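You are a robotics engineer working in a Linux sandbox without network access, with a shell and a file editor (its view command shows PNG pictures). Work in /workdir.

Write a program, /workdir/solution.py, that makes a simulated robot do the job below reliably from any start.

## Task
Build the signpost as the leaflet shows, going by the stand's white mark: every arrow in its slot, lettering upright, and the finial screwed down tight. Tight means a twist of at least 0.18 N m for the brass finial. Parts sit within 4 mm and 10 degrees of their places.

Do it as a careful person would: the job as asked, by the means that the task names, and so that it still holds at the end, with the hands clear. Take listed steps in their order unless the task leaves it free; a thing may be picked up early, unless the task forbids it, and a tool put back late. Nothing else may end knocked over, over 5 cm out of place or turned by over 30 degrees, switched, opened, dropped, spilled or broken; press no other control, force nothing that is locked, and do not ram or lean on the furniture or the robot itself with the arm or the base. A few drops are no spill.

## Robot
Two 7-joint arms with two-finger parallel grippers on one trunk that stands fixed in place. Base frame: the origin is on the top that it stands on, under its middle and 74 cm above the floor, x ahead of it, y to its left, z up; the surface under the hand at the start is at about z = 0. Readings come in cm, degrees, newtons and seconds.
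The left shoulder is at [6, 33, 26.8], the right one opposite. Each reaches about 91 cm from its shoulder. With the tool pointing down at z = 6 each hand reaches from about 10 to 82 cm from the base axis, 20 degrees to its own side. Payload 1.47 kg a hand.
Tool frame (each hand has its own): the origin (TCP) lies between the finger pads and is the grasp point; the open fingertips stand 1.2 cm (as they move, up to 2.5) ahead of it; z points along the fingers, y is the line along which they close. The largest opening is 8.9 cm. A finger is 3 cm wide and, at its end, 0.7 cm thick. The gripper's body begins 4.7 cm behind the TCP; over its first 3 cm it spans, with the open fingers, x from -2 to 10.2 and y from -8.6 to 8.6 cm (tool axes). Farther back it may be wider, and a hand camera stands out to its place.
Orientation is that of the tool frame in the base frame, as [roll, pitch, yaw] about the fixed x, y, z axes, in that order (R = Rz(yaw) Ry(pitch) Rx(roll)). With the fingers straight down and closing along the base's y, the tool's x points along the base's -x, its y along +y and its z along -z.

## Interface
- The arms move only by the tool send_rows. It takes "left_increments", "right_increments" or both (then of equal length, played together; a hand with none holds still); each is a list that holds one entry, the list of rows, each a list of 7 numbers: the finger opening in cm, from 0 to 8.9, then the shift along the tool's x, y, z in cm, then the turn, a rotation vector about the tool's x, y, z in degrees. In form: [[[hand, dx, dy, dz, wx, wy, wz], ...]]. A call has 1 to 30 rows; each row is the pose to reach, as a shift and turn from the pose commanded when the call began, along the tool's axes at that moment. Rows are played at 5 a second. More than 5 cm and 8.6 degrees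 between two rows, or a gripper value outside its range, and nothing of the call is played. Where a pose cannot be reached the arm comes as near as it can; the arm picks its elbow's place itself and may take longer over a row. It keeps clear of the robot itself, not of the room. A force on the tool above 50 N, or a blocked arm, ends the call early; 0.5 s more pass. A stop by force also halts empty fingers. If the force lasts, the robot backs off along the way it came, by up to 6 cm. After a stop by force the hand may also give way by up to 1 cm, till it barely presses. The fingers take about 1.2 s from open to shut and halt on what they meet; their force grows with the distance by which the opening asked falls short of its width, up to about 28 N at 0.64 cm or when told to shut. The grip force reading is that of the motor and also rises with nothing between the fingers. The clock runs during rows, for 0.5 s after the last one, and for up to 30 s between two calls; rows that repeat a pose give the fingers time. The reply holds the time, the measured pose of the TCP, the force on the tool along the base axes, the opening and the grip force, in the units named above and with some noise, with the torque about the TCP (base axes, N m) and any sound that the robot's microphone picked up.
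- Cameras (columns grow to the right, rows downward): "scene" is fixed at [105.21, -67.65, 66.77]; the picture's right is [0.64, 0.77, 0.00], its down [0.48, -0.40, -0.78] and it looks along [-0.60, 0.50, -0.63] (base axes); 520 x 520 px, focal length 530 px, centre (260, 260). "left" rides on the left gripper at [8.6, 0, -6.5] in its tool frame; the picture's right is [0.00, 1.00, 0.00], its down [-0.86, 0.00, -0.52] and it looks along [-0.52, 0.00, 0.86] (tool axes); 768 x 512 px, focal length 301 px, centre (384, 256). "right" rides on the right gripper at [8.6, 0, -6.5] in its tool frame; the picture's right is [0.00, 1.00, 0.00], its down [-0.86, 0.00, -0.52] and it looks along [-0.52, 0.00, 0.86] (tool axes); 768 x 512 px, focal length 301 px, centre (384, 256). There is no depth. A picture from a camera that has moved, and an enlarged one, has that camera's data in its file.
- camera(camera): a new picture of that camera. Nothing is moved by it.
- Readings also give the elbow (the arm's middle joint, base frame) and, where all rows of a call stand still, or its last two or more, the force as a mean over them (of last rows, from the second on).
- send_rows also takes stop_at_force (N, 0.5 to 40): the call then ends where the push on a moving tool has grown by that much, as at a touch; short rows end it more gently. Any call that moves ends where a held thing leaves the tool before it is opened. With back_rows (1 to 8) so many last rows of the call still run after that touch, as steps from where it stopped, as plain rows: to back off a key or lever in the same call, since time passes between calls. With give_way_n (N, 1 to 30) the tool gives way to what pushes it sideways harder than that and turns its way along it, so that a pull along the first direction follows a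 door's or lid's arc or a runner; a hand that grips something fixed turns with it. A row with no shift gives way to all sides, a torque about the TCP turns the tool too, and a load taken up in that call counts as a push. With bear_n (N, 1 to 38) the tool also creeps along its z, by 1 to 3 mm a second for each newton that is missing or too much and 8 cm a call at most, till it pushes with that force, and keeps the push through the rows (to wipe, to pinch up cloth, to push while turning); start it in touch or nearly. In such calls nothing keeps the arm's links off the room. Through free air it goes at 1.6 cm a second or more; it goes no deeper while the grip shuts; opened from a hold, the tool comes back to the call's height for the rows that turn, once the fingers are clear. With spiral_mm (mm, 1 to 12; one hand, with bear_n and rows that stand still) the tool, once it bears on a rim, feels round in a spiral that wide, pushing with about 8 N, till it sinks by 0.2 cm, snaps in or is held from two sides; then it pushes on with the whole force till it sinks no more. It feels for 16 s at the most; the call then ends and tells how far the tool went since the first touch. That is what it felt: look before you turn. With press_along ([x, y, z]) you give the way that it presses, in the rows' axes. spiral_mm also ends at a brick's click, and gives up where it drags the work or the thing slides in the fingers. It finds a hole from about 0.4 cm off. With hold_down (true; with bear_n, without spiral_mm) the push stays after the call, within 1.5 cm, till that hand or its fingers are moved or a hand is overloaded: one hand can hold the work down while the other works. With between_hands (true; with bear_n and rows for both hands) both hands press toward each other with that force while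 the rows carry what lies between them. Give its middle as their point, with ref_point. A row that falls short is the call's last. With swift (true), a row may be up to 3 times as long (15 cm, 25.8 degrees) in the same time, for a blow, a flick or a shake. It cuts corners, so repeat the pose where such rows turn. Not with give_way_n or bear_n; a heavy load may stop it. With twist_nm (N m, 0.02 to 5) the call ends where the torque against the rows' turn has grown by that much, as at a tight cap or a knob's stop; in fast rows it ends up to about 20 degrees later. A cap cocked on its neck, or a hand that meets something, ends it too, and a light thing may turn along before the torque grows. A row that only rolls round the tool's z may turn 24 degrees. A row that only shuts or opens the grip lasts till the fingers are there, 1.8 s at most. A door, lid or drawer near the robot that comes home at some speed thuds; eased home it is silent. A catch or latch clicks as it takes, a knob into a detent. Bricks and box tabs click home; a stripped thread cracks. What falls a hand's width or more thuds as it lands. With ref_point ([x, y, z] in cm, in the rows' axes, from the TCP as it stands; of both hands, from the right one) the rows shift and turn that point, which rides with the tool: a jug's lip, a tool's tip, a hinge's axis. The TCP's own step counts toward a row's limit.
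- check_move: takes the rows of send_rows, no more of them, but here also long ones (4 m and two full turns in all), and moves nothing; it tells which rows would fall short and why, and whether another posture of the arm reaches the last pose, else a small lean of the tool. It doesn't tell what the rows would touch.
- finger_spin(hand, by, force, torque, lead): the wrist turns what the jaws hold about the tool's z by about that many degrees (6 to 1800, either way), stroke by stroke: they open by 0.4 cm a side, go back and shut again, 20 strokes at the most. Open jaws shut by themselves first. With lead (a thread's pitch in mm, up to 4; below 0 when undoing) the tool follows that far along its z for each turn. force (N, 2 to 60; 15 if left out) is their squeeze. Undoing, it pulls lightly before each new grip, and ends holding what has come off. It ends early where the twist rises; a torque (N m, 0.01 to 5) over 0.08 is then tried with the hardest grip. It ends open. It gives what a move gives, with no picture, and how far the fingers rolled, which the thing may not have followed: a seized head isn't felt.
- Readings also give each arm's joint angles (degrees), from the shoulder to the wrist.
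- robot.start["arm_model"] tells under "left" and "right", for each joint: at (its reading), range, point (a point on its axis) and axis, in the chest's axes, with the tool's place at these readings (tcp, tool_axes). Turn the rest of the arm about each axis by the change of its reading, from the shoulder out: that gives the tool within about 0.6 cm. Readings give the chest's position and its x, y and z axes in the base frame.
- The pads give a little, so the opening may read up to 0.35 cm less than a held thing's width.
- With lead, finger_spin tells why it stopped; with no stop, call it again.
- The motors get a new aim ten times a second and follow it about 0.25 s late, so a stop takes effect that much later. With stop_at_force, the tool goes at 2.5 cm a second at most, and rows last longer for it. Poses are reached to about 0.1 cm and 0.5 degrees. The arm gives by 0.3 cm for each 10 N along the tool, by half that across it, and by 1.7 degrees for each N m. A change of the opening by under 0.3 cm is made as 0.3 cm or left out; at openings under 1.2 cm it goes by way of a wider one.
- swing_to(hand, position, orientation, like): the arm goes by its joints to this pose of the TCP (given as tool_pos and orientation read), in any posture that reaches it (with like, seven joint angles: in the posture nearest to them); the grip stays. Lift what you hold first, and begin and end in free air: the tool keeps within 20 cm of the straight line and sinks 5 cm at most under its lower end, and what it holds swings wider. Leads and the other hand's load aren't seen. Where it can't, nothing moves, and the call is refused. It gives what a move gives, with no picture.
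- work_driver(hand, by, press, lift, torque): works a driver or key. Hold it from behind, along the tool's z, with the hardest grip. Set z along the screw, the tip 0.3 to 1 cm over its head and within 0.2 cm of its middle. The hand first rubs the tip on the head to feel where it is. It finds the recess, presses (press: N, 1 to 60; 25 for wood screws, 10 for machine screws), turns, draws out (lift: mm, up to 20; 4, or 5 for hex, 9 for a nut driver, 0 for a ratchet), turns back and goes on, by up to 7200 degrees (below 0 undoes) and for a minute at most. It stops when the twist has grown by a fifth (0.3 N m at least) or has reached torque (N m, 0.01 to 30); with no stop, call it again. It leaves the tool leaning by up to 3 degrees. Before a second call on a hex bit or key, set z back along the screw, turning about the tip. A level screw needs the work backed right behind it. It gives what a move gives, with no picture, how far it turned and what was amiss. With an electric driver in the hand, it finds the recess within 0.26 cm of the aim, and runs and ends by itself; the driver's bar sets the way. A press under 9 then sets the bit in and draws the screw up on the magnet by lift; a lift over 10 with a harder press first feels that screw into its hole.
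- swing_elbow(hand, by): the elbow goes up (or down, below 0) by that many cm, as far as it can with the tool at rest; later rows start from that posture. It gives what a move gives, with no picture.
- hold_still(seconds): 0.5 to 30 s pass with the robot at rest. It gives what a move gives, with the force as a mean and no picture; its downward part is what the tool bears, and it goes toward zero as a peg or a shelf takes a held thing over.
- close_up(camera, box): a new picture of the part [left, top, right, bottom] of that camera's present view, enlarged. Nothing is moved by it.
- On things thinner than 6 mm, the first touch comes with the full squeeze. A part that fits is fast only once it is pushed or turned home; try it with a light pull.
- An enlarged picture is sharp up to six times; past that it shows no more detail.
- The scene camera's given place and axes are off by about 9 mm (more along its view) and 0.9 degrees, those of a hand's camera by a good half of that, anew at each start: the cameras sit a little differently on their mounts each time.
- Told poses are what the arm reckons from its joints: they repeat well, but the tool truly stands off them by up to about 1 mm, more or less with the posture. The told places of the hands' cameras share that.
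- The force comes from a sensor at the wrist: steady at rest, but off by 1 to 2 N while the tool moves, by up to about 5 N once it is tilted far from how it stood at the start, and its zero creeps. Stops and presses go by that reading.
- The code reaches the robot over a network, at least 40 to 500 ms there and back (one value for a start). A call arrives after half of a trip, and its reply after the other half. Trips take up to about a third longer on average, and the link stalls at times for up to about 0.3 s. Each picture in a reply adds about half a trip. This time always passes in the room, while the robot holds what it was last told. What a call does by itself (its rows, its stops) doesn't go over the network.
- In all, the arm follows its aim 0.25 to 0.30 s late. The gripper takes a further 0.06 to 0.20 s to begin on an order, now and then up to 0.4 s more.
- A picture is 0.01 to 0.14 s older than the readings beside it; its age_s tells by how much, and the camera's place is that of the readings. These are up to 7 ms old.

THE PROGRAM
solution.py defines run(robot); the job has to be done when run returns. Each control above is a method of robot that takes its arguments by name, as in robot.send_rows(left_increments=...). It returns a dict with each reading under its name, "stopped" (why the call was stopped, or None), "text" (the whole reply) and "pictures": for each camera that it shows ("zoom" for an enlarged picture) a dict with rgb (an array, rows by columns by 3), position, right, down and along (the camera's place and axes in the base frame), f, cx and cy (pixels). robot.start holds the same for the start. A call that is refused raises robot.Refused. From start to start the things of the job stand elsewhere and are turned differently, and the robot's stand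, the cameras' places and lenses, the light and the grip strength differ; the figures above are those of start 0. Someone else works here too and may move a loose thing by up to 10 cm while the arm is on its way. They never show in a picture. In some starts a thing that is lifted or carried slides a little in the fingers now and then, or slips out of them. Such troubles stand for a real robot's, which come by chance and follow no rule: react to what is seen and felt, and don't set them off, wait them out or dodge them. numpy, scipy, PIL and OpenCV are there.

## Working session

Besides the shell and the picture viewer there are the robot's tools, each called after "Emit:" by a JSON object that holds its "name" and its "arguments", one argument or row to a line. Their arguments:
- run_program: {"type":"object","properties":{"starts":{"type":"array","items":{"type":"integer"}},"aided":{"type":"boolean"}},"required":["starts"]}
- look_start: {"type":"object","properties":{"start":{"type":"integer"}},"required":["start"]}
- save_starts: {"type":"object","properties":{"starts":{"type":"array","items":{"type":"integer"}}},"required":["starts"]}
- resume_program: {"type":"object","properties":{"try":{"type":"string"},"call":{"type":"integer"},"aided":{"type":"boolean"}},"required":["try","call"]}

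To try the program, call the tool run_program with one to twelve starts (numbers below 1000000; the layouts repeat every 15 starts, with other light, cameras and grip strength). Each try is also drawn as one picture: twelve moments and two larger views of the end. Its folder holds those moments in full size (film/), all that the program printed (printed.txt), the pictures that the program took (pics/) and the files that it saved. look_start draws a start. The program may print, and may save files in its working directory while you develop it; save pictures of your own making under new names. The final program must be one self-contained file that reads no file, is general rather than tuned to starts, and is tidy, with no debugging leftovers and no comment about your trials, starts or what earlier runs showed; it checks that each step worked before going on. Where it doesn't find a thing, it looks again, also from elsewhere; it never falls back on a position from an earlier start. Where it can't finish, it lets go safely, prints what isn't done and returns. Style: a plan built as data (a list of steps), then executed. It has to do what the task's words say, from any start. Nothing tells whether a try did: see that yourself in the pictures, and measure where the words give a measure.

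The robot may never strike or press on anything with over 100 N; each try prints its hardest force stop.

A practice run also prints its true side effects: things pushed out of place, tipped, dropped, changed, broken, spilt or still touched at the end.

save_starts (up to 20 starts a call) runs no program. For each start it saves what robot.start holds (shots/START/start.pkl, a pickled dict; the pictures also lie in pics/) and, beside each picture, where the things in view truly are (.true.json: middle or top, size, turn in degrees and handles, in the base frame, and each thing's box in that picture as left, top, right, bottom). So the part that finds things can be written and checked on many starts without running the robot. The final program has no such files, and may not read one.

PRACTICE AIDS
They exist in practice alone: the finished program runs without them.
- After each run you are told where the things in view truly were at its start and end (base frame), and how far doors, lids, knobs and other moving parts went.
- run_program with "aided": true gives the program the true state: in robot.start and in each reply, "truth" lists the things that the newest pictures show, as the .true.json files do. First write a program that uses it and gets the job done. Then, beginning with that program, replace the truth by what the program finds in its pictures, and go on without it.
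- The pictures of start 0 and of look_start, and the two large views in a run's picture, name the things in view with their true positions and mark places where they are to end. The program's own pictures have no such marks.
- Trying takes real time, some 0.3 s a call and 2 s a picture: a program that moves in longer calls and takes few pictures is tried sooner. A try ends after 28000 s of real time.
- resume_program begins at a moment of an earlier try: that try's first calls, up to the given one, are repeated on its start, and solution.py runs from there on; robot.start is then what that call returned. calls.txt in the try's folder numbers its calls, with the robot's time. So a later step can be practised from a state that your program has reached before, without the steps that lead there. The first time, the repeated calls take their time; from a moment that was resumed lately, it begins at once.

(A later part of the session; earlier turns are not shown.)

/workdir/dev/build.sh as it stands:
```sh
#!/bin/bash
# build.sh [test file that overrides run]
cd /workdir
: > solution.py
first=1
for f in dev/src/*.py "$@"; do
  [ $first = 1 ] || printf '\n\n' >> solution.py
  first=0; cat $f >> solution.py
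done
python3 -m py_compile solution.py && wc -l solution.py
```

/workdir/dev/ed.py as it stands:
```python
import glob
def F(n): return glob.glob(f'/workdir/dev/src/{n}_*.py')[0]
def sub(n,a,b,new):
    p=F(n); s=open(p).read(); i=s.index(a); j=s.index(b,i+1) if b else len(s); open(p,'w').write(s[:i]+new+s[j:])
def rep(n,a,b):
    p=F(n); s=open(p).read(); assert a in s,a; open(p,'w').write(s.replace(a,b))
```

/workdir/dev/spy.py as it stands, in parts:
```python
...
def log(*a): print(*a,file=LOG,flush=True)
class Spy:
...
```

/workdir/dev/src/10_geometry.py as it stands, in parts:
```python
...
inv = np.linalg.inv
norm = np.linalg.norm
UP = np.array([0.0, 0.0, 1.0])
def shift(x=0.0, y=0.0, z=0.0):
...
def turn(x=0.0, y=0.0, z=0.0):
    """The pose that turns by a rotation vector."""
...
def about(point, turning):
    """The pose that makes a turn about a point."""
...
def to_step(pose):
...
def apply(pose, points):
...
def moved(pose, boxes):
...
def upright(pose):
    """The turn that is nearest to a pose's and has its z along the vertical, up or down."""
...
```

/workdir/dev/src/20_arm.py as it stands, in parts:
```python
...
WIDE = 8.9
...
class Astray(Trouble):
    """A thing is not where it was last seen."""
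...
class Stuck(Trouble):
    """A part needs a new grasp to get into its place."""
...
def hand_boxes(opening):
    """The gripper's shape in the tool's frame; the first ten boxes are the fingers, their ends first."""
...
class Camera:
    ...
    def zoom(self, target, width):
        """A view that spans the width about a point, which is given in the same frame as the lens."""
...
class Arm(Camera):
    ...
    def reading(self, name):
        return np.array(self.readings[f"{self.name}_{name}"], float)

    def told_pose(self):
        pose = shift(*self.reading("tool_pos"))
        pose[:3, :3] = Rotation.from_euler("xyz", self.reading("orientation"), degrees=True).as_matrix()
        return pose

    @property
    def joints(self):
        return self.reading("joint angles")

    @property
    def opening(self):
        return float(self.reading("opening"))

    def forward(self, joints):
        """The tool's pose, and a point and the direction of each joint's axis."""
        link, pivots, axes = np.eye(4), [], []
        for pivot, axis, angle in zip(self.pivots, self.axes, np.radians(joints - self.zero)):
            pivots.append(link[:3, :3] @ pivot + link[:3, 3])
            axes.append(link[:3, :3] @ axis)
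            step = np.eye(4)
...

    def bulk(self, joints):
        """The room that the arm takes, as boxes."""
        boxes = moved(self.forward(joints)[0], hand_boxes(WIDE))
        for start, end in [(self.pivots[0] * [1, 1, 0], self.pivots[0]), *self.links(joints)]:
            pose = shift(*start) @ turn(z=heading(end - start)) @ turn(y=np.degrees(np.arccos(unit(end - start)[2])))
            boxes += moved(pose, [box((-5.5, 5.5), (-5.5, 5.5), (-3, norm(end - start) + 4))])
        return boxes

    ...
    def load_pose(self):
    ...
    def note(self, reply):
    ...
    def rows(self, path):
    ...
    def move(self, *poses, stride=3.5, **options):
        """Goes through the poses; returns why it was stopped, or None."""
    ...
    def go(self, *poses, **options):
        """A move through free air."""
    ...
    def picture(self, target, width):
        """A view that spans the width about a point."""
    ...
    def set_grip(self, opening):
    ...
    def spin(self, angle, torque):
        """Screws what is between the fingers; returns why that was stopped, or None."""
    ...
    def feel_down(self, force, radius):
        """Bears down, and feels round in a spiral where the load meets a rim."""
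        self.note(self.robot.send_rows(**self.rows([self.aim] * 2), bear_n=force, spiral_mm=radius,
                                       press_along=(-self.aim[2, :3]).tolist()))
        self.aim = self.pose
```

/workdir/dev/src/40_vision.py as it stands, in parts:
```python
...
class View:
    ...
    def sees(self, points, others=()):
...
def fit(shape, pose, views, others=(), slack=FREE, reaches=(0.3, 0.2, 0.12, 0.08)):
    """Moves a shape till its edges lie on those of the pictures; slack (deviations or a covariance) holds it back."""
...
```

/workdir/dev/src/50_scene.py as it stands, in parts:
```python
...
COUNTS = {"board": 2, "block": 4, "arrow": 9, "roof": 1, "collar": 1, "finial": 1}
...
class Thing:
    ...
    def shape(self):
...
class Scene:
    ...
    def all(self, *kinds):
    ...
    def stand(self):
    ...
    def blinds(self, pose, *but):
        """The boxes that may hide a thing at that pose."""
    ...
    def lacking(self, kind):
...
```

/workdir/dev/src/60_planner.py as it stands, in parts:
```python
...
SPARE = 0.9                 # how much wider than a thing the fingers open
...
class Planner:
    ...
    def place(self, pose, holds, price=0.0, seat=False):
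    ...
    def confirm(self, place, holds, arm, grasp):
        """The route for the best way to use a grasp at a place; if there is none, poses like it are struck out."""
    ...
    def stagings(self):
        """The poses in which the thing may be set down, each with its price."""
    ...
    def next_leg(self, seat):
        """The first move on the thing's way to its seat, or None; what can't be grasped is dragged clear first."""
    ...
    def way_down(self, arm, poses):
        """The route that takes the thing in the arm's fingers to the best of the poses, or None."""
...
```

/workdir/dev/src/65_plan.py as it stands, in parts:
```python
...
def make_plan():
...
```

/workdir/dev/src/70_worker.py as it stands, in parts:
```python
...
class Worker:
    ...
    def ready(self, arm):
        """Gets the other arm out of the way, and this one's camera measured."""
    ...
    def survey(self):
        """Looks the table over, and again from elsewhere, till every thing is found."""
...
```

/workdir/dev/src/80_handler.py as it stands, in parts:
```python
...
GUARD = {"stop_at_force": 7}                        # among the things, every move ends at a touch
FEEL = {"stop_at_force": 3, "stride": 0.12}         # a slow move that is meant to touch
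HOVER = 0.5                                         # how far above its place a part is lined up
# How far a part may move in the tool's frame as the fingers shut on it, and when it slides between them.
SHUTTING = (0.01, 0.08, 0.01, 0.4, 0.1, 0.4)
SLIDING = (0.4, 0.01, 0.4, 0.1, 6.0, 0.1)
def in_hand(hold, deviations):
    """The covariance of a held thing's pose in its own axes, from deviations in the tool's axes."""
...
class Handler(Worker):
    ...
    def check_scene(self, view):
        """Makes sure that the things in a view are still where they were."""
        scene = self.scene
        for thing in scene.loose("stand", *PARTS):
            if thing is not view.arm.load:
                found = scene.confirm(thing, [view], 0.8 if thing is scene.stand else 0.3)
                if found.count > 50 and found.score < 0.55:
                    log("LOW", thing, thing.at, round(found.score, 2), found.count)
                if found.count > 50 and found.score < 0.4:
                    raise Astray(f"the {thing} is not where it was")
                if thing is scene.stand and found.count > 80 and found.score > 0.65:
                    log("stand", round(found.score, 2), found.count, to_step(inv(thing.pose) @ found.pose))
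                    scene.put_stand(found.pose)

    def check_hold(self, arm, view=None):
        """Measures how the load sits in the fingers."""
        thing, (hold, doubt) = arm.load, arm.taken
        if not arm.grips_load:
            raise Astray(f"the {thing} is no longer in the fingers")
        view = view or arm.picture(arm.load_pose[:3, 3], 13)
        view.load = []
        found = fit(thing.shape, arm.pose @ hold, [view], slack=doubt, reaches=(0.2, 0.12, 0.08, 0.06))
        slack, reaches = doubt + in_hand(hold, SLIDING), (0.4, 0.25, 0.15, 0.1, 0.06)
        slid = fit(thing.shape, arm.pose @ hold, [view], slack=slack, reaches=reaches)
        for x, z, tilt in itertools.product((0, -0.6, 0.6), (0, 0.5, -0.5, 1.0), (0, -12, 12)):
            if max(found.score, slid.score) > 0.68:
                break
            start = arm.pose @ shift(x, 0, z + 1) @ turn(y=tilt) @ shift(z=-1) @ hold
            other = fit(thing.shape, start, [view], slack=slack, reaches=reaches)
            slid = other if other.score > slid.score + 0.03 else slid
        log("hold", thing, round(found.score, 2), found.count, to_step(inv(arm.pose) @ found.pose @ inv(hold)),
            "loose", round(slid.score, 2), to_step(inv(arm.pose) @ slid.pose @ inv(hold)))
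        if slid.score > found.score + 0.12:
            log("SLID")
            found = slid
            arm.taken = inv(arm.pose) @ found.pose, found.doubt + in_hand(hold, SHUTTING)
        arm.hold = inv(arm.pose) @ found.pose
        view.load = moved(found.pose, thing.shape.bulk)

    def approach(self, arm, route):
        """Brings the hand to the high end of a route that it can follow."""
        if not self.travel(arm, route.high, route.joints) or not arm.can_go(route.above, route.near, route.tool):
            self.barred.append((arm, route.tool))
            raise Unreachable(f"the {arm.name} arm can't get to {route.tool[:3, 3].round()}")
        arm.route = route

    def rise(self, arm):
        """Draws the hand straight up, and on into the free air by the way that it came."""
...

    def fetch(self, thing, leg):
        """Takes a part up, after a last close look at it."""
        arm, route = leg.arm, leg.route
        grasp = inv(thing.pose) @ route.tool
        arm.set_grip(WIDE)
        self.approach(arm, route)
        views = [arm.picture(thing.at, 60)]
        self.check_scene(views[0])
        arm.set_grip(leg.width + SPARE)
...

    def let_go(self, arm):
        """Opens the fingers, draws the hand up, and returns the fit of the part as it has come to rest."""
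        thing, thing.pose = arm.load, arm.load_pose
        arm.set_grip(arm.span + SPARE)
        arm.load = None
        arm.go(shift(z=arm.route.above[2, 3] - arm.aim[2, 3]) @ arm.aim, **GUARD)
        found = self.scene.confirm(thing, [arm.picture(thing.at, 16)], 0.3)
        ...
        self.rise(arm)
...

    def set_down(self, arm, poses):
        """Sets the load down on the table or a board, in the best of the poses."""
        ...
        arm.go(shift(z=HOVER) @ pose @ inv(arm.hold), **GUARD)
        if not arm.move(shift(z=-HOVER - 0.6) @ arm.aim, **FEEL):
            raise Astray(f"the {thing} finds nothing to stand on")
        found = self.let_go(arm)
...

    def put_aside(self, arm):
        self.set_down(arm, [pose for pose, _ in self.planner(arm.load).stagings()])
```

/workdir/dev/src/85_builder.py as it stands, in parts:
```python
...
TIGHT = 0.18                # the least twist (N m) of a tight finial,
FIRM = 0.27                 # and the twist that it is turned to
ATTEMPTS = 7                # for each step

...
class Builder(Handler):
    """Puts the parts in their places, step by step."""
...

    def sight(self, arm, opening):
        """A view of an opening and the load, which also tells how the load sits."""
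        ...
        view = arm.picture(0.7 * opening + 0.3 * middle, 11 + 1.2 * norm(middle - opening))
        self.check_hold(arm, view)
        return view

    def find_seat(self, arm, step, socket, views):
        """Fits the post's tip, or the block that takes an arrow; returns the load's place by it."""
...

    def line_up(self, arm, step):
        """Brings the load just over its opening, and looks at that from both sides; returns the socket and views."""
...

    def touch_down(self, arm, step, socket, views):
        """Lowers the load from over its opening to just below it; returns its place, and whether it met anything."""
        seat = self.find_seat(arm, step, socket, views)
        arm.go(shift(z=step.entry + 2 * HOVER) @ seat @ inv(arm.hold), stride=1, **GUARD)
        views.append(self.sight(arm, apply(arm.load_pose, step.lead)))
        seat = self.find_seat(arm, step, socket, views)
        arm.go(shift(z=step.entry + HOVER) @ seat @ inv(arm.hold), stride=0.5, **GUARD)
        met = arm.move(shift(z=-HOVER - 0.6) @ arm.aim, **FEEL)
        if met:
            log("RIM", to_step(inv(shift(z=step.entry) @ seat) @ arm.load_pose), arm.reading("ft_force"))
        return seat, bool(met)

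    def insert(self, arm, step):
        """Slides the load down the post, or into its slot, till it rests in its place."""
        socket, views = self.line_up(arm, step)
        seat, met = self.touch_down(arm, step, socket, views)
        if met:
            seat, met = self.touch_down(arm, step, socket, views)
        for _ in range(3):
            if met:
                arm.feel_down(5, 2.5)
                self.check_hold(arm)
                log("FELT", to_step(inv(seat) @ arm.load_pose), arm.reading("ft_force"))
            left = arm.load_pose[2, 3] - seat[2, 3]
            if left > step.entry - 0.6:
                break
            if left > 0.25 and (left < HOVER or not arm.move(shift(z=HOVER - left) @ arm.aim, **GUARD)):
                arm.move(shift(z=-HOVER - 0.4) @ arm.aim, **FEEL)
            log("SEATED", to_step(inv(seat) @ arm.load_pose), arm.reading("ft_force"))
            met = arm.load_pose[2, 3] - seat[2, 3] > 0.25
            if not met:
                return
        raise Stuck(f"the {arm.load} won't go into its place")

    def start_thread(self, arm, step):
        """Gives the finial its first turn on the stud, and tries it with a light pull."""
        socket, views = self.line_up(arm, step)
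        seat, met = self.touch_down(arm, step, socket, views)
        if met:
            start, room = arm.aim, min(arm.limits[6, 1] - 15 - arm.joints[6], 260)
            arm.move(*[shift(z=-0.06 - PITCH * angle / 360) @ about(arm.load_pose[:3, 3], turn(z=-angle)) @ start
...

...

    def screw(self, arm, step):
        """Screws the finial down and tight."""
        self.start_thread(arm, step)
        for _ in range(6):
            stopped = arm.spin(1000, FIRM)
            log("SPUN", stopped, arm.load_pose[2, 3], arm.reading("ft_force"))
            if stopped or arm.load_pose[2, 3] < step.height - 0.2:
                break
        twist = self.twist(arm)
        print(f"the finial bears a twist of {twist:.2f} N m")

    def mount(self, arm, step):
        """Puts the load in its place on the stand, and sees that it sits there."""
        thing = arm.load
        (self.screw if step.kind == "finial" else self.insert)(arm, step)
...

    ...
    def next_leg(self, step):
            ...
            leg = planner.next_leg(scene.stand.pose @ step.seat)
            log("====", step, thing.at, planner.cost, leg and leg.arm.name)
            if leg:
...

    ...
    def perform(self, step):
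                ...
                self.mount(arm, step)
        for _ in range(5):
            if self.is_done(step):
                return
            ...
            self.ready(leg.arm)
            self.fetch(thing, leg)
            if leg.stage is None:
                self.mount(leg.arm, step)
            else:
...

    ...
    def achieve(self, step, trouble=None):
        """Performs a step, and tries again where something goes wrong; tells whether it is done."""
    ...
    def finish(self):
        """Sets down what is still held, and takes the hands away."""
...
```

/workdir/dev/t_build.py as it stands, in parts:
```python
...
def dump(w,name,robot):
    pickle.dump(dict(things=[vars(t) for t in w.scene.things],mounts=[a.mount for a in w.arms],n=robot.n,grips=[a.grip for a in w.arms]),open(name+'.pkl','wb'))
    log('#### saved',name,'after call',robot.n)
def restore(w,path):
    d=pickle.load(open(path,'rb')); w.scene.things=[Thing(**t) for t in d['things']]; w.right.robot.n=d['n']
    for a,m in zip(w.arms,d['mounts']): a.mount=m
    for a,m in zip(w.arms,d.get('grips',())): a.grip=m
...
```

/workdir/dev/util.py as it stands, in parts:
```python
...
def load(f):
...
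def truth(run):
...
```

```bash
cd /workdir && cat > /tmp/e4.py <<'E'
import sys; sys.path.insert(0,'/workdir/dev')
from ed import *
rep('80','''FEEL = {"stop_at_force": 3, "stride": 0.12}         # a slow move that is meant to touch
HOVER = 0.5                                         # how far above its place a part is lined up
''','''FEEL = {"stop_at_force": 3, "stride": 0.1}          # a slow move that is meant to touch
HOVER = 0.9                                         # how far above its place a part is lined up
''')
rep('80','if thing is not view.arm.load:','if thing is not view.camera.load:')
sub('80','    def check_hold(','    def approach(','''    def side_views(self, arm):
        """The fixed camera's view of the load, if that is by the stand and in sight."""
        thing, pose, lens = arm.load, arm.load_pose, self.fixed.lens
        lens.blinds = arm.bulk(arm.joints, round(arm.opening, 1))
        if (self.fixed.mount is None or norm((pose[:3, 3] - self.scene.stand.at)[:2]) > 14
                or lens.sees(apply(pose, thing.shape.hull), self.scene.blinds(pose, thing)).mean() < 0.3):
            return []
        view = self.fixed.zoom(pose[:3, 3], 16)
        view.blinds, view.wobble = lens.blinds, 0.0006
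        return [view]

    def check_hold(self, arm, *views):
        """Measures how the load sits in the fingers, in these views or else a new one."""
        thing, (hold, doubt) = arm.load, arm.taken
        if not arm.grips_load:
            raise Astray(f"the {thing} is no longer in the fingers")
        views = views or [arm.picture(arm.load_pose[:3, 3], 17)]
        views[0].load, views[0].swell = [], 0.03
        others = self.scene.blinds(arm.load_pose, thing)
        found = fit(thing.shape, arm.pose @ hold, views, others, doubt, (0.2, 0.12, 0.08, 0.06))
        slack, reaches, slid = doubt + in_hand(hold, SLIDING), (0.4, 0.25, 0.15, 0.1, 0.06), found
        for x, z, tilt in itertools.product((0, -0.6, 0.6), (0, 0.5, -0.5, 1.0), (0, -12, 12)):
            start = arm.pose @ shift(x, 0, z + 1) @ turn(y=tilt) @ shift(z=-1) @ hold
            other = fit(thing.shape, start, views, others, slack, reaches)
            slid = other if other.score > slid.score + 0.02 else slid
            if slid.score > 0.68:
                break
        log("hold", thing, len(views), round(found.score, 2), found.count, to_step(inv(arm.pose) @ found.pose @ inv(hold)),
            "loose", round(slid.score, 2), to_step(inv(arm.pose) @ slid.pose @ inv(hold)))
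        record(self, arm, views, others)
        if slid.score > max(found.score + 0.12 / len(views), 0.6):
            log("SLID")
            found = slid
            arm.taken = inv(arm.pose) @ found.pose, found.doubt + in_hand(hold, SHUTTING)
        arm.hold = inv(arm.pose) @ found.pose
        views[0].load, views[0].swell = moved(found.pose, thing.shape.bulk), arm.lens.swell

''')
sub('80','    def fetch(','    def let_go(','''    def reach_for(self, thing, leg):
        """Brings the hand near to a part, after a last close look; returns the part's fit and the tool's pose on it."""
        arm, route = leg.arm, leg.route
        arm.set_grip(WIDE)
        self.approach(arm, route)
        views = [arm.picture(thing.at, 60)]
        self.check_scene(views[0])
        arm.set_grip(leg.width + SPARE)
        self.barred.append((arm, route.tool))
        arm.go(route.above, **GUARD)
        views.append(arm.picture(thing.at, 16))
        found = self.scene.confirm(thing, views)
        log("sight", thing, round(found.score, 2), found.count, to_step(inv(thing.pose) @ found.pose))
        if found.score < 0.5:
            raise Astray(f"the {thing} is not where it was")
        correction, thing.pose = found.pose @ inv(thing.pose), found.pose
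        arm.go(correction @ route.near, **GUARD)
        return found, correction @ route.tool

    def fetch(self, thing, leg):
        """Takes a part up."""
        arm = leg.arm
        found, tool = self.reach_for(thing, leg)
        near = arm.aim
        arm.go(tool, **GUARD)
        arm.set_grip(0)
        arm.hold, arm.span = inv(arm.pose) @ tool @ leg.hold, leg.width
        log("grip", arm.opening, leg.width, arm.reading("grasp_force"))
        if not arm.grips_load:
            arm.set_grip(leg.width + SPARE)
            raise Astray(f"the fingers missed the {thing}")
        self.barred.pop()
        arm.load, arm.taken = thing, (arm.hold, found.doubt + in_hand(arm.hold, SHUTTING))
        arm.go(near, leg.route.above, leg.route.high, stride=2)
        self.check_hold(arm)

    def drag(self, thing, leg):
        """Draws a part along with the fingertips on its top, and looks where it has come to lie."""
        arm, run = leg.arm, leg.stage @ inv(thing.pose)
        arm.go(shift(z=HOVER) @ self.reach_for(thing, leg)[1], **GUARD)
        if not arm.move(shift(z=-HOVER - 0.5) @ arm.aim, **FEEL):
            raise Astray(f"the fingertips missed the {thing}")
        arm.move(run @ arm.aim, stride=0.3, bear_n=3, press_along=arm.down)
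        thing.pose, arm.aim = run @ thing.pose, arm.pose
        self.rise(arm)
        self.survey()

''')
rep('80','''        if not arm.move(shift(z=-HOVER - 0.6) @ arm.aim, **FEEL):
            raise Astray(f"the {thing} finds''','''        if not arm.move(shift(z=-2.5 * HOVER) @ arm.aim, **FEEL):
            raise Astray(f"the {thing} finds''')
rep('80','''        self.set_down(arm, [pose for pose, _ in self.planner(arm.load).stagings()])''',
'''        """Sets the load down in a free place, or else where it was taken from."""
        planner = self.planner(arm.load)
        poses = [pose for pose, _ in planner.stagings()]
        self.set_down(arm, poses if planner.way_down(arm, poses) else [arm.load.pose])''')
rep('20','''    def bulk(self, joints):
        """The room that the arm takes, as boxes."""
        boxes = moved(self.forward(joints)[0], hand_boxes(WIDE))
''','''    def bulk(self, joints, opening=WIDE):
        """The room that the arm takes, as boxes."""
        boxes = moved(self.forward(joints)[0], hand_boxes(opening))
''')
rep('20','''    @property
    def grips_load(self):''','''    @property
    def down(self):
        """The way down in the tool's axes."""
        return (-self.aim[2, :3]).tolist()

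    @property
    def grips_load(self):''')
rep('20','''        self.note(self.robot.send_rows(**self.rows([self.aim] * 2), bear_n=force, spiral_mm=radius,
                                       press_along=(-self.aim[2, :3]).tolist()))
''','''        self.note(self.robot.send_rows(**self.rows([self.aim] * 2), bear_n=force, spiral_mm=radius,
                                       press_along=self.down))
''')
sub('85','    def sight(','    def find_seat(','''    def sight(self, arm, opening, *others):
        """A view of an opening and the load, which also tells how the load sits."""
        middle = arm.load_pose[:3, 3]
        view = arm.picture(0.6 * opening + 0.4 * middle, 12 + 1.4 * norm(middle - opening))
        self.check_hold(arm, view, *others)
        return view

''')
sub('85','    def touch_down(','    def start_thread(','''    def touch_down(self, arm, step, socket, views):
        """Lowers the load from over its opening to well within it; returns its place, and whether it met anything."""
        seat = self.find_seat(arm, step, socket, views)
        arm.go(shift(z=step.entry + 1.5 * HOVER) @ seat @ inv(arm.hold), stride=1, **GUARD)
        views.append(self.sight(arm, apply(arm.load_pose, step.lead), *self.side_views(arm)))
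        seat = self.find_seat(arm, step, socket, views)
        arm.go(shift(z=step.entry + HOVER) @ seat @ inv(arm.hold), stride=0.5, **GUARD)
        met = arm.move(shift(z=-HOVER - 1.1) @ arm.aim, **FEEL)
        if met:
            log("RIM", to_step(inv(shift(z=step.entry) @ seat) @ arm.load_pose), arm.reading("ft_force"))
        return seat, bool(met)

    def enter(self, arm, step):
        """Gets the load onto the post or into its slot, feeling round where it meets the rim; returns its place."""
        socket, views = self.line_up(arm, step)
        for radius in (2.5, 3.5, 4.5):
            seat, met = self.touch_down(arm, step, socket, views)
            if not met:
                return seat
            height = arm.pose[2, 3]
            arm.feel_down(5, radius)
            log("FELT", to_step(inv(seat) @ arm.load_pose), arm.reading("ft_force"))
            if arm.pose[2, 3] < height - 0.5 and arm.load_pose[2, 3] < seat[2, 3] + step.entry - 0.6:
                return seat
            arm.go(shift(z=1.5 * HOVER) @ arm.aim, stride=0.5)
        raise Stuck(f"the {arm.load} won't go into its place")

    def insert(self, arm, step):
        """Slides the load down the post, or its slot, till it rests in its place; a jam is eased by turning it."""
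        seat = self.enter(arm, step)

        def left():
            return arm.load_pose[2, 3] - seat[2, 3]

        for jams in range(7):
            if left() < 2.5 or not arm.move(shift(z=HOVER - left()) @ arm.aim, **GUARD):
                arm.move(shift(z=-max(left(), 0) - 0.7) @ arm.aim, **FEEL)
            log("SEATED", to_step(inv(seat) @ arm.load_pose), arm.reading("ft_force"), arm.reading("wrist_torque"))
            if left() > 0.25:
                self.check_hold(arm, arm.picture(arm.load_pose[:3, 3], 17), *self.side_views(arm))
            if left() < 0.25:
                return
            pose = arm.load_pose
            eased = upright(pose) @ turn(y=-min(1 + jams, 3) * (step.kind == "arrow")) @ inv(pose)
            eased[:3, 3] = 0
            arm.move(about(apply(pose, step.lead + UP), eased) @ arm.aim)
            arm.feel_down(6 + jams, 2.5)
            log("FELT", to_step(inv(seat) @ arm.load_pose), arm.reading("ft_force"))
        if left() > 0.8:
            raise Stuck(f"the {arm.load} is jammed on the way to its place")

''')
sub('85','    def screw(','    def mount(','''    def screw(self, arm, step):
        """Screws the finial down and tight."""
        self.start_thread(arm, step)
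        for _ in range(7):
            stopped = arm.spin(1000, FIRM)
            log("SPUN", stopped, arm.load_pose[2, 3], arm.reading("ft_force"))
            if stopped or arm.load_pose[2, 3] < step.height - 0.2:
                twist = self.twist(arm)
                print(f"the finial bears a twist of {twist:.2f} N m")
                if twist >= TIGHT:
                    return
        print("not done: the finial is not tight")

''')
rep('85','''            self.fetch(thing, leg)
            if leg.stage is None:
''','''            if leg.dragged:
                self.drag(thing, leg)
                continue
            self.fetch(thing, leg)
            if leg.stage is None:
''')
rep('85','''        for _ in range(5):
            if self.is_done''','''        for _ in range(7):
            if self.is_done''')
rep('85','ATTEMPTS = 7                # for each step','ATTEMPTS = 10               # for each step')
rep('85','log("====", step, thing.at, planner.cost, leg and leg.arm.name)','log("====", step, thing.at, planner.cost, leg and (leg.arm.name, leg.dragged, leg.stage is not None))')
E
python3 /tmp/e4.py; sed -n '/def start_thread/,/def twist/p' dev/src/85_builder.py; cat shots/0/pics/*scene.true.json | head -c 700; ls runs/021_start8/pics | head -5; cat dev/picmap.py
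```

```text
    def start_thread(self, arm, step):
        """Gives the finial its first turn on the stud, and tries it with a light pull."""
        socket, views = self.line_up(arm, step)
        seat, met = self.touch_down(arm, step, socket, views)
        if met:
            start, room = arm.aim, min(arm.limits[6, 1] - 15 - arm.joints[6], 260)
            arm.move(*[shift(z=-0.06 - PITCH * angle / 360) @ about(arm.load_pose[:3, 3], turn(z=-angle)) @ start
                       for angle in np.linspace(0, room, 38)])
            log("TURNED", room, to_step(inv(seat) @ arm.load_pose), arm.reading("ft_force"))
            low = arm.aim
            if arm.move(shift(z=0.5) @ low, **FEEL):
                log("PULLED", to_step(inv(seat) @ arm.load_pose), arm.reading("ft_force"))
                return arm.go(low)
        raise Stuck("the finial doesn't take the thread")

    def twist(self, arm):
{"time_s": 0.0, "things": [{"name": "signpost stand", "centre": [49.0, -13.3, 11.6], "size": [15.0, 15.0, 23.1], "yaw": -118.0, "tilt": 0, "foot_top_z": [0.0, 23.1], "box": [260, 166, 338, 298]}, {"name": "post collar", "centre": [62.4, -22.4, 3.7], "size": [3.0, 3.0, 4.0], "yaw": 120.0, "tilt": 0, "foot_top_z": [1.7, 5.7], "box": [303, 301, 326, 334]}, {"name": "slotted block", "centre": [57.7, -26.8, 3.4], "size": [5.0, 5.0, 3.4], "yaw": -122.0, "tilt": 0, "foot_top_z": [1.7, 5.1], "box": [258, 297, 293, 335]}, {"name": "slotted block", "centre": [37.9, 8.2, 3.4], "size": [5.0, 5.0, 3.4], "yaw": 3.0, "tilt": 0, "foot_top_z": [1.7, 5.1], "box": [321, 182, 354, 212]}, {"name": "slotted block000_left.json
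000_left.png
000_right.json
000_right.png
000_scene.json
"""pics(run) -> {log call number: file}"""
import glob
def pics(run):
    F=sorted(glob.glob(f'/workdir/runs/{run}/pics/*zoom.png'),key=lambda f:int(f.split('/')[-1].split('_')[0]))
    N=[int(l.split()[0]) for l in open(f'/workdir/runs/{run}/log.txt') if l.split()[1:2]==['pic']]
    return dict(zip(N,F))
if __name__=='__main__':
    import sys; P=pics(sys.argv[1]); print(' '.join(P[int(n)] for n in sys.argv[2:]))
```

```bash
cd /workdir && cat > /tmp/e5.py <<'E'
import sys; sys.path.insert(0,'/workdir/dev')
from ed import *
rep('80','''    def check_hold(self, arm, *views):
        """Measures how the load sits in the fingers, in these views or else a new one."""''','''    def check_hold(self, arm, view=None):
        """Measures how the load sits in the fingers."""''')
rep('80','''        views = views or [arm.picture(arm.load_pose[:3, 3], 17)]
''','''        views = [view or arm.picture(arm.load_pose[:3, 3], 17), *self.side_views(arm)]
''')
rep('80','norm((pose[:3, 3] - self.scene.stand.at)[:2]) > 14','norm(pose[:3, 3] - self.scene.stand.at - 16 * UP) > 14')
rep('85','def sight(self, arm, opening, *others):','def sight(self, arm, opening):')
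rep('85','self.check_hold(arm, view, *others)','self.check_hold(arm, view)')
rep('85','apply(arm.load_pose, step.lead), *self.side_views(arm)))','apply(arm.load_pose, step.lead)))')
rep('85','self.check_hold(arm, arm.picture(arm.load_pose[:3, 3], 17), *self.side_views(arm))','self.check_hold(arm)')
E
python3 /tmp/e5.py; cat >> dev/spy.py <<'E'
def record(w,arm,views,others):
    r=arm.robot; T=[t for tr in r.truth[-len(views):] for t in (tr['things'] if isinstance(tr,dict) else tr)]
    T=[t for t in T if norm(np.array(t['centre'])-arm.load_pose[:3,3])<2]
    if T: log('   truth-load',np.array(T[0]['centre'])-arm.load_pose[:3,3],T[0]['tilt'])
    with open('holds.pkl','ab') as f: pickle.dump(dict(n=r.n,kind=arm.load.kind,pose=arm.pose,taken=arm.taken,others=others,truth=T[:1],views=[dict(pose=v.pose,f=v.f,centre=v.centre,blinds=v.blinds,wobble=v.wobble) for v in views]),f)
E
dev/build.sh dev/spy.py dev/t_build.py; echo > dev/resume.txt
```

```text
2343 solution.py
```

```bash
cd /workdir && cat > dev/t_legs.py <<'E'
import traceback,os
def dump(w,name,robot):
    pickle.dump(dict(things=[vars(t) for t in w.scene.things],mounts=[a.mount for a in w.arms],fixed=w.fixed.mount,n=robot.n,grips=[a.grip for a in w.arms]),open(name+'.pkl','wb'))
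    log('#### saved',name,'after call',robot.n)
def run(robot):
    robot=Spy(robot); w=Builder(robot); trouble=Astray('start')
    sv=w.survey
    def survey(): sv(); dump(w,f'v{robot.n}',robot); log('SURVEY lacks',{k:w.scene.lacking(k) for k in COUNTS if w.scene.lacking(k)},'mirages',[(m.kind,m.at) for m in w.scene.mirages])
    w.survey=survey
    def perform(step):
        for arm in w.arms:
            if arm.load: w.ready(arm); w.put_aside(arm)
        for _ in range(6):
            thing,leg=w.next_leg(step)
            if leg.stage is None: return
            w.ready(leg.arm)
            if leg.dragged: w.drag(thing,leg); log('DRAGGED',leg.stage[:3,3],[t.at for t in w.scene.all(step.kind) if t.colour==step.colour]); continue
            w.fetch(thing,leg); w.set_down(leg.arm,[leg.stage])
    w.perform=perform
    globals()['ATTEMPTS']=3
    try:
        for step in make_plan():
            if step.name in ('white arrow','purple arrow','finial'):
                if not w.achieve(step,trouble): print('NOT DONE',step)
                trouble=None
        w.finish()
    except Exception: log(traceback.format_exc()); print(traceback.format_exc()[-400:])
E
sed -i "s/mounts=\[a.mount for a in w.arms\],n=/mounts=[a.mount for a in w.arms],fixed=w.fixed.mount,n=/; s/    for a,m in zip(w.arms,d\['mounts'\]): a.mount=m/    w.fixed.mount=d.get('fixed')\n&/" dev/t_build.py; dev/build.sh dev/spy.py dev/t_legs.py
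```

```text
2346 solution.py
```

Emit:
{"name": "run_program", "arguments": {
  "starts": [2,3,5,11],
  "aided": true
}}

```text
start 2: the program ran to its end; ended at 346 s after 167 calls; force stops 0; side effects: none; picture: runs/025_start2/film.png
truly, at the start (base frame, cm): signpost stand middle [43.0, -13.9, 11.6], turned 32.0 degrees; post collar middle [65.1, -23.4, 3.7], turned -146.0 degrees; slotted block middle [56.9, -28.1, 3.4], turned 138.0 degrees; slotted block middle [42.6, 6.0, 2.6], turned 88.0 degrees; slotted block middle [50.4, -34.4, 3.4], turned 131.0 degrees; slotted block middle [28.3, 0.0, 3.4], turned 141.0 degrees; arrow sign middle [23.8, 12.0, 3.0], turned 135.0 degrees; arrow sign middle [69.0, -33.1, 3.0], turned 134.0 degrees; arrow sign middle [16.4, 4.6, 3.0], turned 135.0 degrees; arrow sign middle [61.6, -40.3, 3.0], turned 134.0 degrees; arrow sign middle [32.2, 14.0, 3.0], turned 59.0 degrees; arrow sign middle [73.8, -27.6, 3.0], turned -50.0 degrees; arrow sign middle [54.9, -47.8, 0.6], turned -47.0 degrees; arrow sign middle [20.1, 8.3, 3.0], turned 135.0 degrees; arrow sign middle [65.3, -36.7, 3.0], turned 134.0 degrees; post roof middle [15.1, -13.9, 0.7], turned 37.0 degrees
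truly, at the end (base frame, cm): signpost stand middle [43.0, -13.9, 11.6], turned 32.0 degrees; post collar middle [65.1, -23.4, 3.7], turned -146.0 degrees; slotted block middle [56.9, -28.1, 3.4], turned 138.0 degrees; slotted block middle [42.6, 6.0, 2.6], turned 88.0 degrees; slotted block middle [50.4, -34.4, 3.4], turned 131.0 degrees; slotted block middle [28.3, 0.0, 3.4], turned 141.0 degrees; arrow sign middle [23.8, 12.0, 3.0], turned 135.0 degrees; arrow sign middle [69.0, -33.1, 3.0], turned 134.0 degrees; arrow sign middle [16.4, 4.6, 3.0], turned 135.0 degrees; arrow sign middle [61.6, -40.3, 3.0], turned 134.0 degrees; arrow sign middle [32.2, 14.0, 3.0], turned 59.0 degrees; arrow sign middle [73.8, -27.6, 3.0], turned -50.0 degrees; arrow sign middle [50.0, -44.7, 0.6], turned -45.0 degrees; arrow sign middle [20.1, 8.3, 3.0], turned 135.0 degrees; arrow sign middle [65.3, -36.7, 3.0], turned 134.0 degrees; post roof middle [15.1, -13.9, 0.7], turned 37.0 degrees
white arrow at 16.1 cm: there is no way to take hold of the white arrow
white arrow at 16.1 cm: there is no way to take hold of the white arrow
white arrow at 16.1 cm: there is no way to take hold of the white arrow
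NOT DONE white arrow at 16.1 cm
finial at 24.0 cm: the right arm can't get to [2. 9. 4.]
finial at 24.0 cm: the right arm can't get to [2. 9. 4.]
finial at 24.0 cm: the right arm can't get to [2. 9. 4.]
NOT DONE finial at 24.0 cm

start 3: the program ran to its end; ended at 353 s after 128 calls; force stops 0; side effects: none; picture: runs/025_start3/film.png
truly, at the start (base frame, cm): signpost stand middle [44.3, -8.6, 11.6], turned 162.0 degrees; post collar middle [60.4, -22.7, 3.7], turned 100.0 degrees; slotted block middle [55.9, -27.6, 3.4], turned 139.0 degrees; slotted block middle [36.6, 7.6, 3.4], turned 68.0 degrees; slotted block middle [49.5, -33.9, 3.4], turned 132.0 degrees; slotted block middle [28.3, 0.0, 3.4], turned 141.0 degrees; arrow sign middle [25.6, 10.9, 3.0], turned 108.0 degrees; arrow sign middle [68.1, -32.3, 3.0], turned 135.0 degrees; arrow sign middle [16.5, 4.3, 3.0], turned -53.0 degrees; arrow sign middle [60.7, -39.6, 3.0], turned 135.0 degrees; arrow sign middle [23.9, 20.4, 3.0], turned -51.0 degrees; arrow sign middle [79.4, -32.0, 0.6], turned 77.0 degrees; arrow sign middle [57.1, -43.3, 3.0], turned 135.0 degrees; arrow sign middle [64.4, -35.9, 3.0], turned 135.0 degrees; post roof middle [17.6, -13.4, 0.7], turned 24.0 degrees; brass finial middle [15.0, -2.9, 3.0], turned 149.0 degrees
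truly, at the end (base frame, cm): signpost stand middle [44.3, -8.6, 11.6], turned 162.0 degrees; post collar middle [60.4, -22.7, 3.7], turned 100.0 degrees; slotted block middle [55.9, -27.6, 3.4], turned 139.0 degrees; slotted block middle [36.6, 7.6, 3.4], turned 68.0 degrees; slotted block middle [49.5, -33.9, 3.4], turned 132.0 degrees; slotted block middle [28.3, 0.0, 3.4], turned 141.0 degrees; arrow sign middle [25.6, 10.9, 3.0], turned 108.0 degrees; arrow sign middle [68.1, -32.3, 3.0], turned 135.0 degrees; arrow sign middle [16.5, 4.3, 3.0], turned -53.0 degrees; arrow sign middle [60.7, -39.6, 3.0], turned 135.0 degrees; arrow sign middle [23.9, 20.4, 3.0], turned -51.0 degrees; arrow sign middle [26.2, -14.8, 4.8], turned -120.0 degrees; arrow sign middle [57.1, -43.3, 3.0], turned 135.0 degrees; arrow sign middle [20.1, 8.3, 3.0], turned 135.0 degrees; arrow sign middle [64.4, -35.9, 3.0], turned 135.0 degrees; post roof middle [17.6, -13.4, 0.7], turned 24.0 degrees

start 5: the program ran to its end; ended at 453 s after 177 calls; force stops 0; side effects: none; picture: runs/025_start5/film.png
truly, at the start (base frame, cm): signpost stand middle [44.9, -14.4, 11.6], turned -140.0 degrees; post collar middle [64.9, -23.2, 3.7], turned 42.0 degrees; slotted block middle [55.9, -27.6, 3.4], turned 139.0 degrees; slotted block middle [38.6, 8.5, 3.4], turned 46.0 degrees; slotted block middle [49.5, -33.9, 3.4], turned 132.0 degrees; slotted block middle [26.2, 0.8, 3.4], turned 149.0 degrees; arrow sign middle [24.2, 12.3, 3.0], turned 134.0 degrees; arrow sign middle [68.1, -32.3, 3.0], turned 135.0 degrees; arrow sign middle [16.7, 5.0, 3.0], turned 134.0 degrees; arrow sign middle [60.7, -39.6, 3.0], turned 135.0 degrees; arrow sign middle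 [27.9, 16.0, 3.0], turned 134.0 degrees; arrow sign middle [74.3, -28.7, 3.0], turned 85.0 degrees; arrow sign middle [59.0, -47.3, 3.0], turned -53.0 degrees; arrow sign middle [16.8, 9.8, 3.0], turned 130.0 degrees; arrow sign middle [64.4, -35.9, 3.0], turned 135.0 degrees; post roof middle [22.1, -6.0, 2.4], turned 134.0 degrees
truly, at the end (base frame, cm): signpost stand middle [44.9, -14.4, 11.6], turned -140.0 degrees; post collar middle [64.9, -23.2, 3.7], turned 42.0 degrees; slotted block middle [55.9, -27.6, 3.4], turned 139.0 degrees; slotted block middle [38.6, 8.5, 3.4], turned 46.0 degrees; slotted block middle [49.5, -33.9, 3.4], turned 132.0 degrees; slotted block middle [26.2, 0.8, 3.4], turned 149.0 degrees; arrow sign middle [24.2, 12.3, 3.0], turned 134.0 degrees; arrow sign middle [68.1, -32.3, 3.0], turned 135.0 degrees; arrow sign middle [16.7, 5.0, 3.0], turned 134.0 degrees; arrow sign middle [60.7, -39.6, 3.0], turned 135.0 degrees; arrow sign middle [27.9, 16.0, 3.0], turned 134.0 degrees; arrow sign middle [74.3, -28.7, 3.0], turned 85.0 degrees; arrow sign middle [59.0, -47.3, 3.0], turned -53.0 degrees; arrow sign middle [16.8, 9.8, 3.0], turned 130.0 degrees; arrow sign middle [64.4, -35.9, 3.0], turned 135.0 degrees; post roof middle [22.1, -6.0, 2.4], turned 134.0 degrees

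start 11: the program ran to its end; ended at 422 s after 151 calls; force stops 0; side effects: none; picture: runs/025_start11/film.png
truly, at the start (base frame, cm): signpost stand middle [44.6, -11.0, 11.6], turned 130.0 degrees; post collar middle [67.1, -26.7, 3.7], turned 56.0 degrees; slotted block middle [55.1, -27.3, 3.4], turned 139.0 degrees; slotted block middle [34.6, 6.4, 3.4], turned 130.0 degrees; slotted block middle [48.7, -33.7, 3.4], turned 132.0 degrees; slotted block middle [28.3, 0.0, 3.4], turned 141.0 degrees; arrow sign middle [24.8, 6.1, 3.0], turned -149.0 degrees; arrow sign middle [67.2, -32.1, 3.0], turned 135.0 degrees; arrow sign middle [16.4, 4.6, 3.0], turned 135.0 degrees; arrow sign middle [59.9, -39.4, 3.0], turned 135.0 degrees; arrow sign middle [78.9, -30.3, 0.6], turned -90.0 degrees; arrow sign middle [55.0, -41.4, 3.0], turned 134.0 degrees; arrow sign middle [17.1, 10.2, 3.0], turned -37.0 degrees; arrow sign middle [63.6, -35.8, 3.0], turned 135.0 degrees; post roof middle [21.9, -6.4, 2.4], turned 135.0 degrees; brass finial middle [9.5, 5.6, 3.0], turned 49.0 degrees
truly, at the end (base frame, cm): signpost stand middle [44.6, -11.0, 11.6], turned 130.0 degrees; post collar middle [67.1, -26.7, 3.7], turned 56.0 degrees; slotted block middle [55.1, -27.3, 3.4], turned 139.0 degrees; slotted block middle [34.6, 6.4, 3.4], turned 130.0 degrees; slotted block middle [48.7, -33.7, 3.4], turned 132.0 degrees; slotted block middle [28.3, 0.0, 3.4], turned 141.0 degrees; arrow sign middle [24.8, 6.1, 3.0], turned -149.0 degrees; arrow sign middle [67.2, -32.1, 3.0], turned 135.0 degrees; arrow sign middle [16.4, 4.6, 3.0], turned 135.0 degrees; arrow sign middle [59.9, -39.4, 3.0], turned 135.0 degrees; arrow sign middle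 [24.8, 20.3, 3.0], turned 130.0 degrees; arrow sign middle [38.4, -26.9, 4.8], turned -150.0 degrees; arrow sign middle [55.0, -41.4, 3.0], turned 134.0 degrees; arrow sign middle [17.1, 10.2, 3.0], turned -37.0 degrees; arrow sign middle [63.6, -35.8, 3.0], turned 135.0 degrees; post roof middle [21.9, -6.4, 2.4], turned 135.0 degrees
```

```bash
cd /workdir; for r in 2 3 5 11; do echo "## $r"; grep -v '^[0-9 ]' runs/025_start$r/log.txt | grep -v '^####\|^stand' | cut -c1-170; done
```

```text
## 2
fixed camera 0.84 417 [-0.57 -0.08 -0.57 -0.37 -0.39  0.65]
tint [3.96 6.33 1.23] 0.73
SURVEY lacks {} mirages []
==== white arrow at 16.1 cm [ 54.9  -47.8    0.58] 18.724251268153544 ('right', True, True)
sight white arrow 0.82 294 [0.05 0.03 0.08 0.03 0.08 0.01]
SURVEY lacks {} mirages []
DRAGGED [ 59.65 -52.94   0.58] [array([ 50.03, -44.65,   0.6 ])]
==== white arrow at 16.1 cm [ 50.03 -44.65   0.6 ] inf None
TROUBLE white arrow at 16.1 cm there is no way to take hold of the white arrow
SURVEY lacks {} mirages []
==== white arrow at 16.1 cm [ 50.03 -44.64   0.59] inf None
TROUBLE white arrow at 16.1 cm there is no way to take hold of the white arrow
SURVEY lacks {} mirages []
==== white arrow at 16.1 cm [ 50.02 -44.65   0.6 ] inf None
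TROUBLE white arrow at 16.1 cm there is no way to take hold of the white arrow
==== purple arrow at 16.1 cm [ 73.8  -27.62   2.99] 2.7424344570744643 ('right', False, False)
==== finial at 24.0 cm [3.97 6.33 1.27] 19.60076355814558 ('right', True, True)
sight finial 0.78 166 [ 0.1   0.04 -0.09 -0.1   0.69  0.  ]
SURVEY lacks {} mirages []
DRAGGED [2.02 8.61 1.27] [array([1.48, 8.06, 1.1 ])]
==== finial at 24.0 cm [1.48 8.06 1.1 ] 24.719745016724698 ('right', True, True)
TROUBLE finial at 24.0 cm the right arm can't get to [2. 9. 4.]
==== finial at 24.0 cm [1.48 8.06 1.1 ] 26.448513482399413 ('right', True, True)
TROUBLE finial at 24.0 cm the right arm can't get to [2. 9. 4.]
==== finial at 24.0 cm [1.48 8.06 1.1 ] 26.448513482399413 ('right', True, True)
TROUBLE finial at 24.0 cm the right arm can't get to [2. 9. 4.]
## 3
fixed camera 0.83 414 [ 0.03  0.68  0.32  0.22  0.24 -0.28]
tint [14.95 -2.88  2.79] 0.84
SURVEY lacks {} mirages []
==== white arrow at 16.1 cm [ 57.15 -43.25   2.98] 1.4009522542906505 ('right', False, False)
==== purple arrow at 16.1 cm [ 79.43 -31.93   0.57] 20.89365986688706 ('right', False, True)
sight purple arrow 0.78 273 [-0.    0.01 -0.04  0.05 -0.1  -0.05]
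grip 2.58 2.6 25.4
hold purple arrow 1 0.81 93 [ 0.02 -0.03  0.03  0.03  0.05  0.11] loose 0.81 [ 0.02 -0.03  0.03  0.03  0.05  0.11]
hold purple arrow 1 0.83 93 [ 0.02 -0.04  0.02 -0.03  0.02  0.09] loose 0.83 [ 0.02 -0.04  0.02 -0.03  0.02  0.09]
left purple arrow 0.8 120 [-0.05 -0.05  0.03  0.02 -0.03  0.06]
==== purple arrow at 16.1 cm [ 41.41 -25.27   0.58] 12.11403789070381 ('right', False, True)
sight purple arrow 0.82 259 [ 0.06 -0.01 -0.01 -0.    0.13 -0.02]
grip 2.58 2.6 24.9
hold purple arrow 1 0.81 93 [ 0.01 -0.05  0.04 -0.01  0.   -0.2 ] loose 0.81 [ 0.01 -0.05  0.04 -0.01  0.   -0.2 ]
hold purple arrow 1 0.62 94 [ 0.01 -0.02  0.06 -0.09 -0.06 -0.71] loose 0.72 [ 0.03 -0.04  0.17 -0.25 -1.52 -0.62]
left purple arrow 0.83 117 [ 0.01 -0.23 -0.09  0.23  0.02 -0.09]
==== purple arrow at 16.1 cm [ 26.12 -14.83   4.72] 3.253433064740114 ('right', False, False)
==== finial at 24.0 cm [14.98 -2.84  2.9 ] 8.11126238486024 ('right', False, True)
sight finial 0.82 154 [ 0.08 -0.02  0.07  0.14  0.42 -0.  ]
grip 2.7 2.64 25.0
hold finial 1 0.8 79 [-0.   -0.02 -0.01  0.04  0.02 -0.02] loose 0.8 [-0.   -0.02 -0.01  0.04  0.02 -0.02]
hold finial 1 0.81 77 [-0.01 -0.02 -0.02  0.05  0.07 -0.01] loose 0.81 [-0.01 -0.02 -0.02  0.05  0.07 -0.01]
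left finial 0.77 85 [-0.11  0.03  0.1   0.19 -0.11 -0.  ]
==== finial at 24.0 cm [ 41.44 -25.21   1.62] 0.3164024769195916 ('right', False, False)
## 5
fixed camera 0.85 398 [0.94 0.45 0.7  0.25 0.81 0.19]
tint [6.58 5.94 1.29] 0.72
SURVEY lacks {} mirages []
==== white arrow at 16.1 cm [ 58.98 -47.24   2.99] 1.5690161122606132 ('right', False, False)
==== purple arrow at 16.1 cm [ 74.24 -28.69   2.98] 2.763719019263585 ('right', False, False)
==== finial at 24.0 cm [6.52 5.94 1.3 ] 18.250161104773298 ('right', True, True)
sight finial 0.74 199 [ 0.04  0.03 -0.02 -0.15 -0.09 -0.01]
tint [5.81 6.62 1.25] 0.76
SURVEY lacks {} mirages []
DRAGGED [3.94 7.47 1.3 ] [array([5.72, 6.59, 1.28])]
==== finial at 24.0 cm [5.72 6.59 1.28] 18.007790999224753 ('right', True, True)
sight finial 0.76 198 [ 0.01  0.05 -0.11  2.87  3.66  0.01]
tint [4.7  7.44 1.28] 0.69
SURVEY lacks {} mirages []
DRAGGED [3.02 7.89 1.28] [array([4.57, 7.37, 1.26])]
==== finial at 24.0 cm [4.57 7.37 1.26] 14.811100279879213 ('right', False, True)
sight finial 0.78 168 [ 0.22  0.05 -0.24  2.29  4.13 -0.  ]
grip 2.67 2.64 27.6
hold finial 1 0.79 79 [ 0.09  0.02 -0.12 -0.14 -0.13  0.21] loose 0.79 [ 0.09  0.02 -0.12 -0.14 -0.13  0.21]
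hold finial 1 0.78 79 [ 0.11  0.02 -0.13 -0.18 -0.41  0.26] loose 0.78 [ 0.11  0.02 -0.13 -0.18 -0.41  0.26]
left finial 0.81 82 [ 0.09  0.05 -0.04  0.71 -2.39  0.  ]
==== finial at 24.0 cm [ 26.97 -18.57   1.12] 6.489941267123051 ('right', False, True)
sight finial 0.87 167 [ 0.09  0.03 -0.09 -0.07 -0.05  0.  ]
grip 2.67 2.64 28.1
hold finial 1 0.84 81 [-0.06  0.07  0.02  0.13 -0.01 -0.08] loose 0.84 [-0.06  0.07  0.02  0.13 -0.01 -0.08]
hold finial 1 0.82 81 [-0.07  0.07  0.04  0.01 -0.26 -0.04] loose 0.82 [-0.07  0.07  0.04  0.01 -0.26 -0.04]
left finial 0.62 81 [-0.23 -0.02  0.17 -0.14  0.15 -0.01]
==== finial at 24.0 cm [40.36 -1.33  1.67] 0.01448290371688683 ('right', False, False)
## 11
fixed camera 0.79 419 [ 0.36  0.67  0.26  0.36 -0.53  0.01]
tint [9.47 5.51 2.91] 0.95
SURVEY lacks {} mirages []
==== white arrow at 16.1 cm [ 55.08 -41.55   3.  ] 1.5496092264192383 ('right', False, False)
==== purple arrow at 16.1 cm [ 78.92 -30.4    0.6 ] 20.99602533369338 ('right', False, True)
sight purple arrow 0.8 287 [-0.03  0.   -0.05 -0.06 -0.02 -0.01]
grip 2.64 2.6 27.5
hold purple arrow 1 0.6 115 [ 0.   -0.03  0.02 -0.01 -0.05 -0.14] loose 0.6 [ 0.   -0.03  0.02 -0.01 -0.05 -0.14]
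hold purple arrow 1 0.58 115 [ 0.   -0.02  0.02 -0.01 -0.04 -0.21] loose 0.58 [ 0.   -0.02  0.02 -0.01 -0.04 -0.21]
left purple arrow 0.77 124 [-0.08  0.29 -0.18 -0.15 -0.2   0.1 ]
==== purple arrow at 16.1 cm [ 38.36 -27.08   0.58] 11.867547422088542 ('right', False, True)
sight purple arrow 0.82 265 [ 0.02 -0.    0.   -0.02  0.05  0.04]
grip 2.6 2.6 28.0
hold purple arrow 1 0.84 103 [-0.    0.02 -0.05  0.01  0.   -0.14] loose 0.84 [-0.    0.02 -0.05  0.01  0.   -0.14]
hold purple arrow 1 0.78 103 [-0.    0.02 -0.05 -0.02  0.03 -0.08] loose 0.78 [-0.    0.02 -0.05 -0.02  0.03 -0.08]
left purple arrow 0.84 115 [-0.03  0.11 -0.09  0.11 -0.12 -0.11]
==== purple arrow at 16.1 cm [ 38.43 -26.99   4.73] 2.406141734011267 ('right', False, False)
==== finial at 24.0 cm [9.49 5.51 3.01] 12.858369105060731 ('right', False, True)
sight finial 0.73 200 [ 0.02 -0.05 -0.01  0.13 -0.   -0.  ]
grip 2.68 2.64 27.8
hold finial 1 0.89 97 [-0.01 -0.    0.03 -0.    0.13 -0.23] loose 0.89 [-0.01 -0.    0.03 -0.    0.13 -0.23]
hold finial 1 0.87 97 [-0.01 -0.    0.03 -0.    0.07 -0.2 ] loose 0.87 [-0.01 -0.    0.03 -0.    0.07 -0.2 ]
left finial 0.83 103 [-0.03 -0.5  -0.09  2.68 -3.22 -0.  ]
==== finial at 24.0 cm [22.91 12.5   2.97] 6.155998120823661 ('right', False, True)
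sight finial 0.83 157 [ 0.1   0.02 -0.05  0.18 -0.13  0.  ]
grip 2.68 2.64 27.9
hold finial 1 0.78 75 [ 0.03 -0.04  0.    0.12 -0.14 -0.06] loose 0.78 [ 0.03 -0.04  0.    0.12 -0.14 -0.06]
hold finial 1 0.66 75 [ 0.02 -0.04  0.03 -0.29 -0.19  0.3 ] loose 0.69 [ 0.14 -0.05  0.   -0.62 -1.84  0.55]
left finial 0.77 86 [-0.02  0.02 -0.05  0.21 -0.03 -0.  ]
==== finial at 24.0 cm [ 29.36 -15.17   1.65] 0.7409388523683536 ('right', False, False)
```

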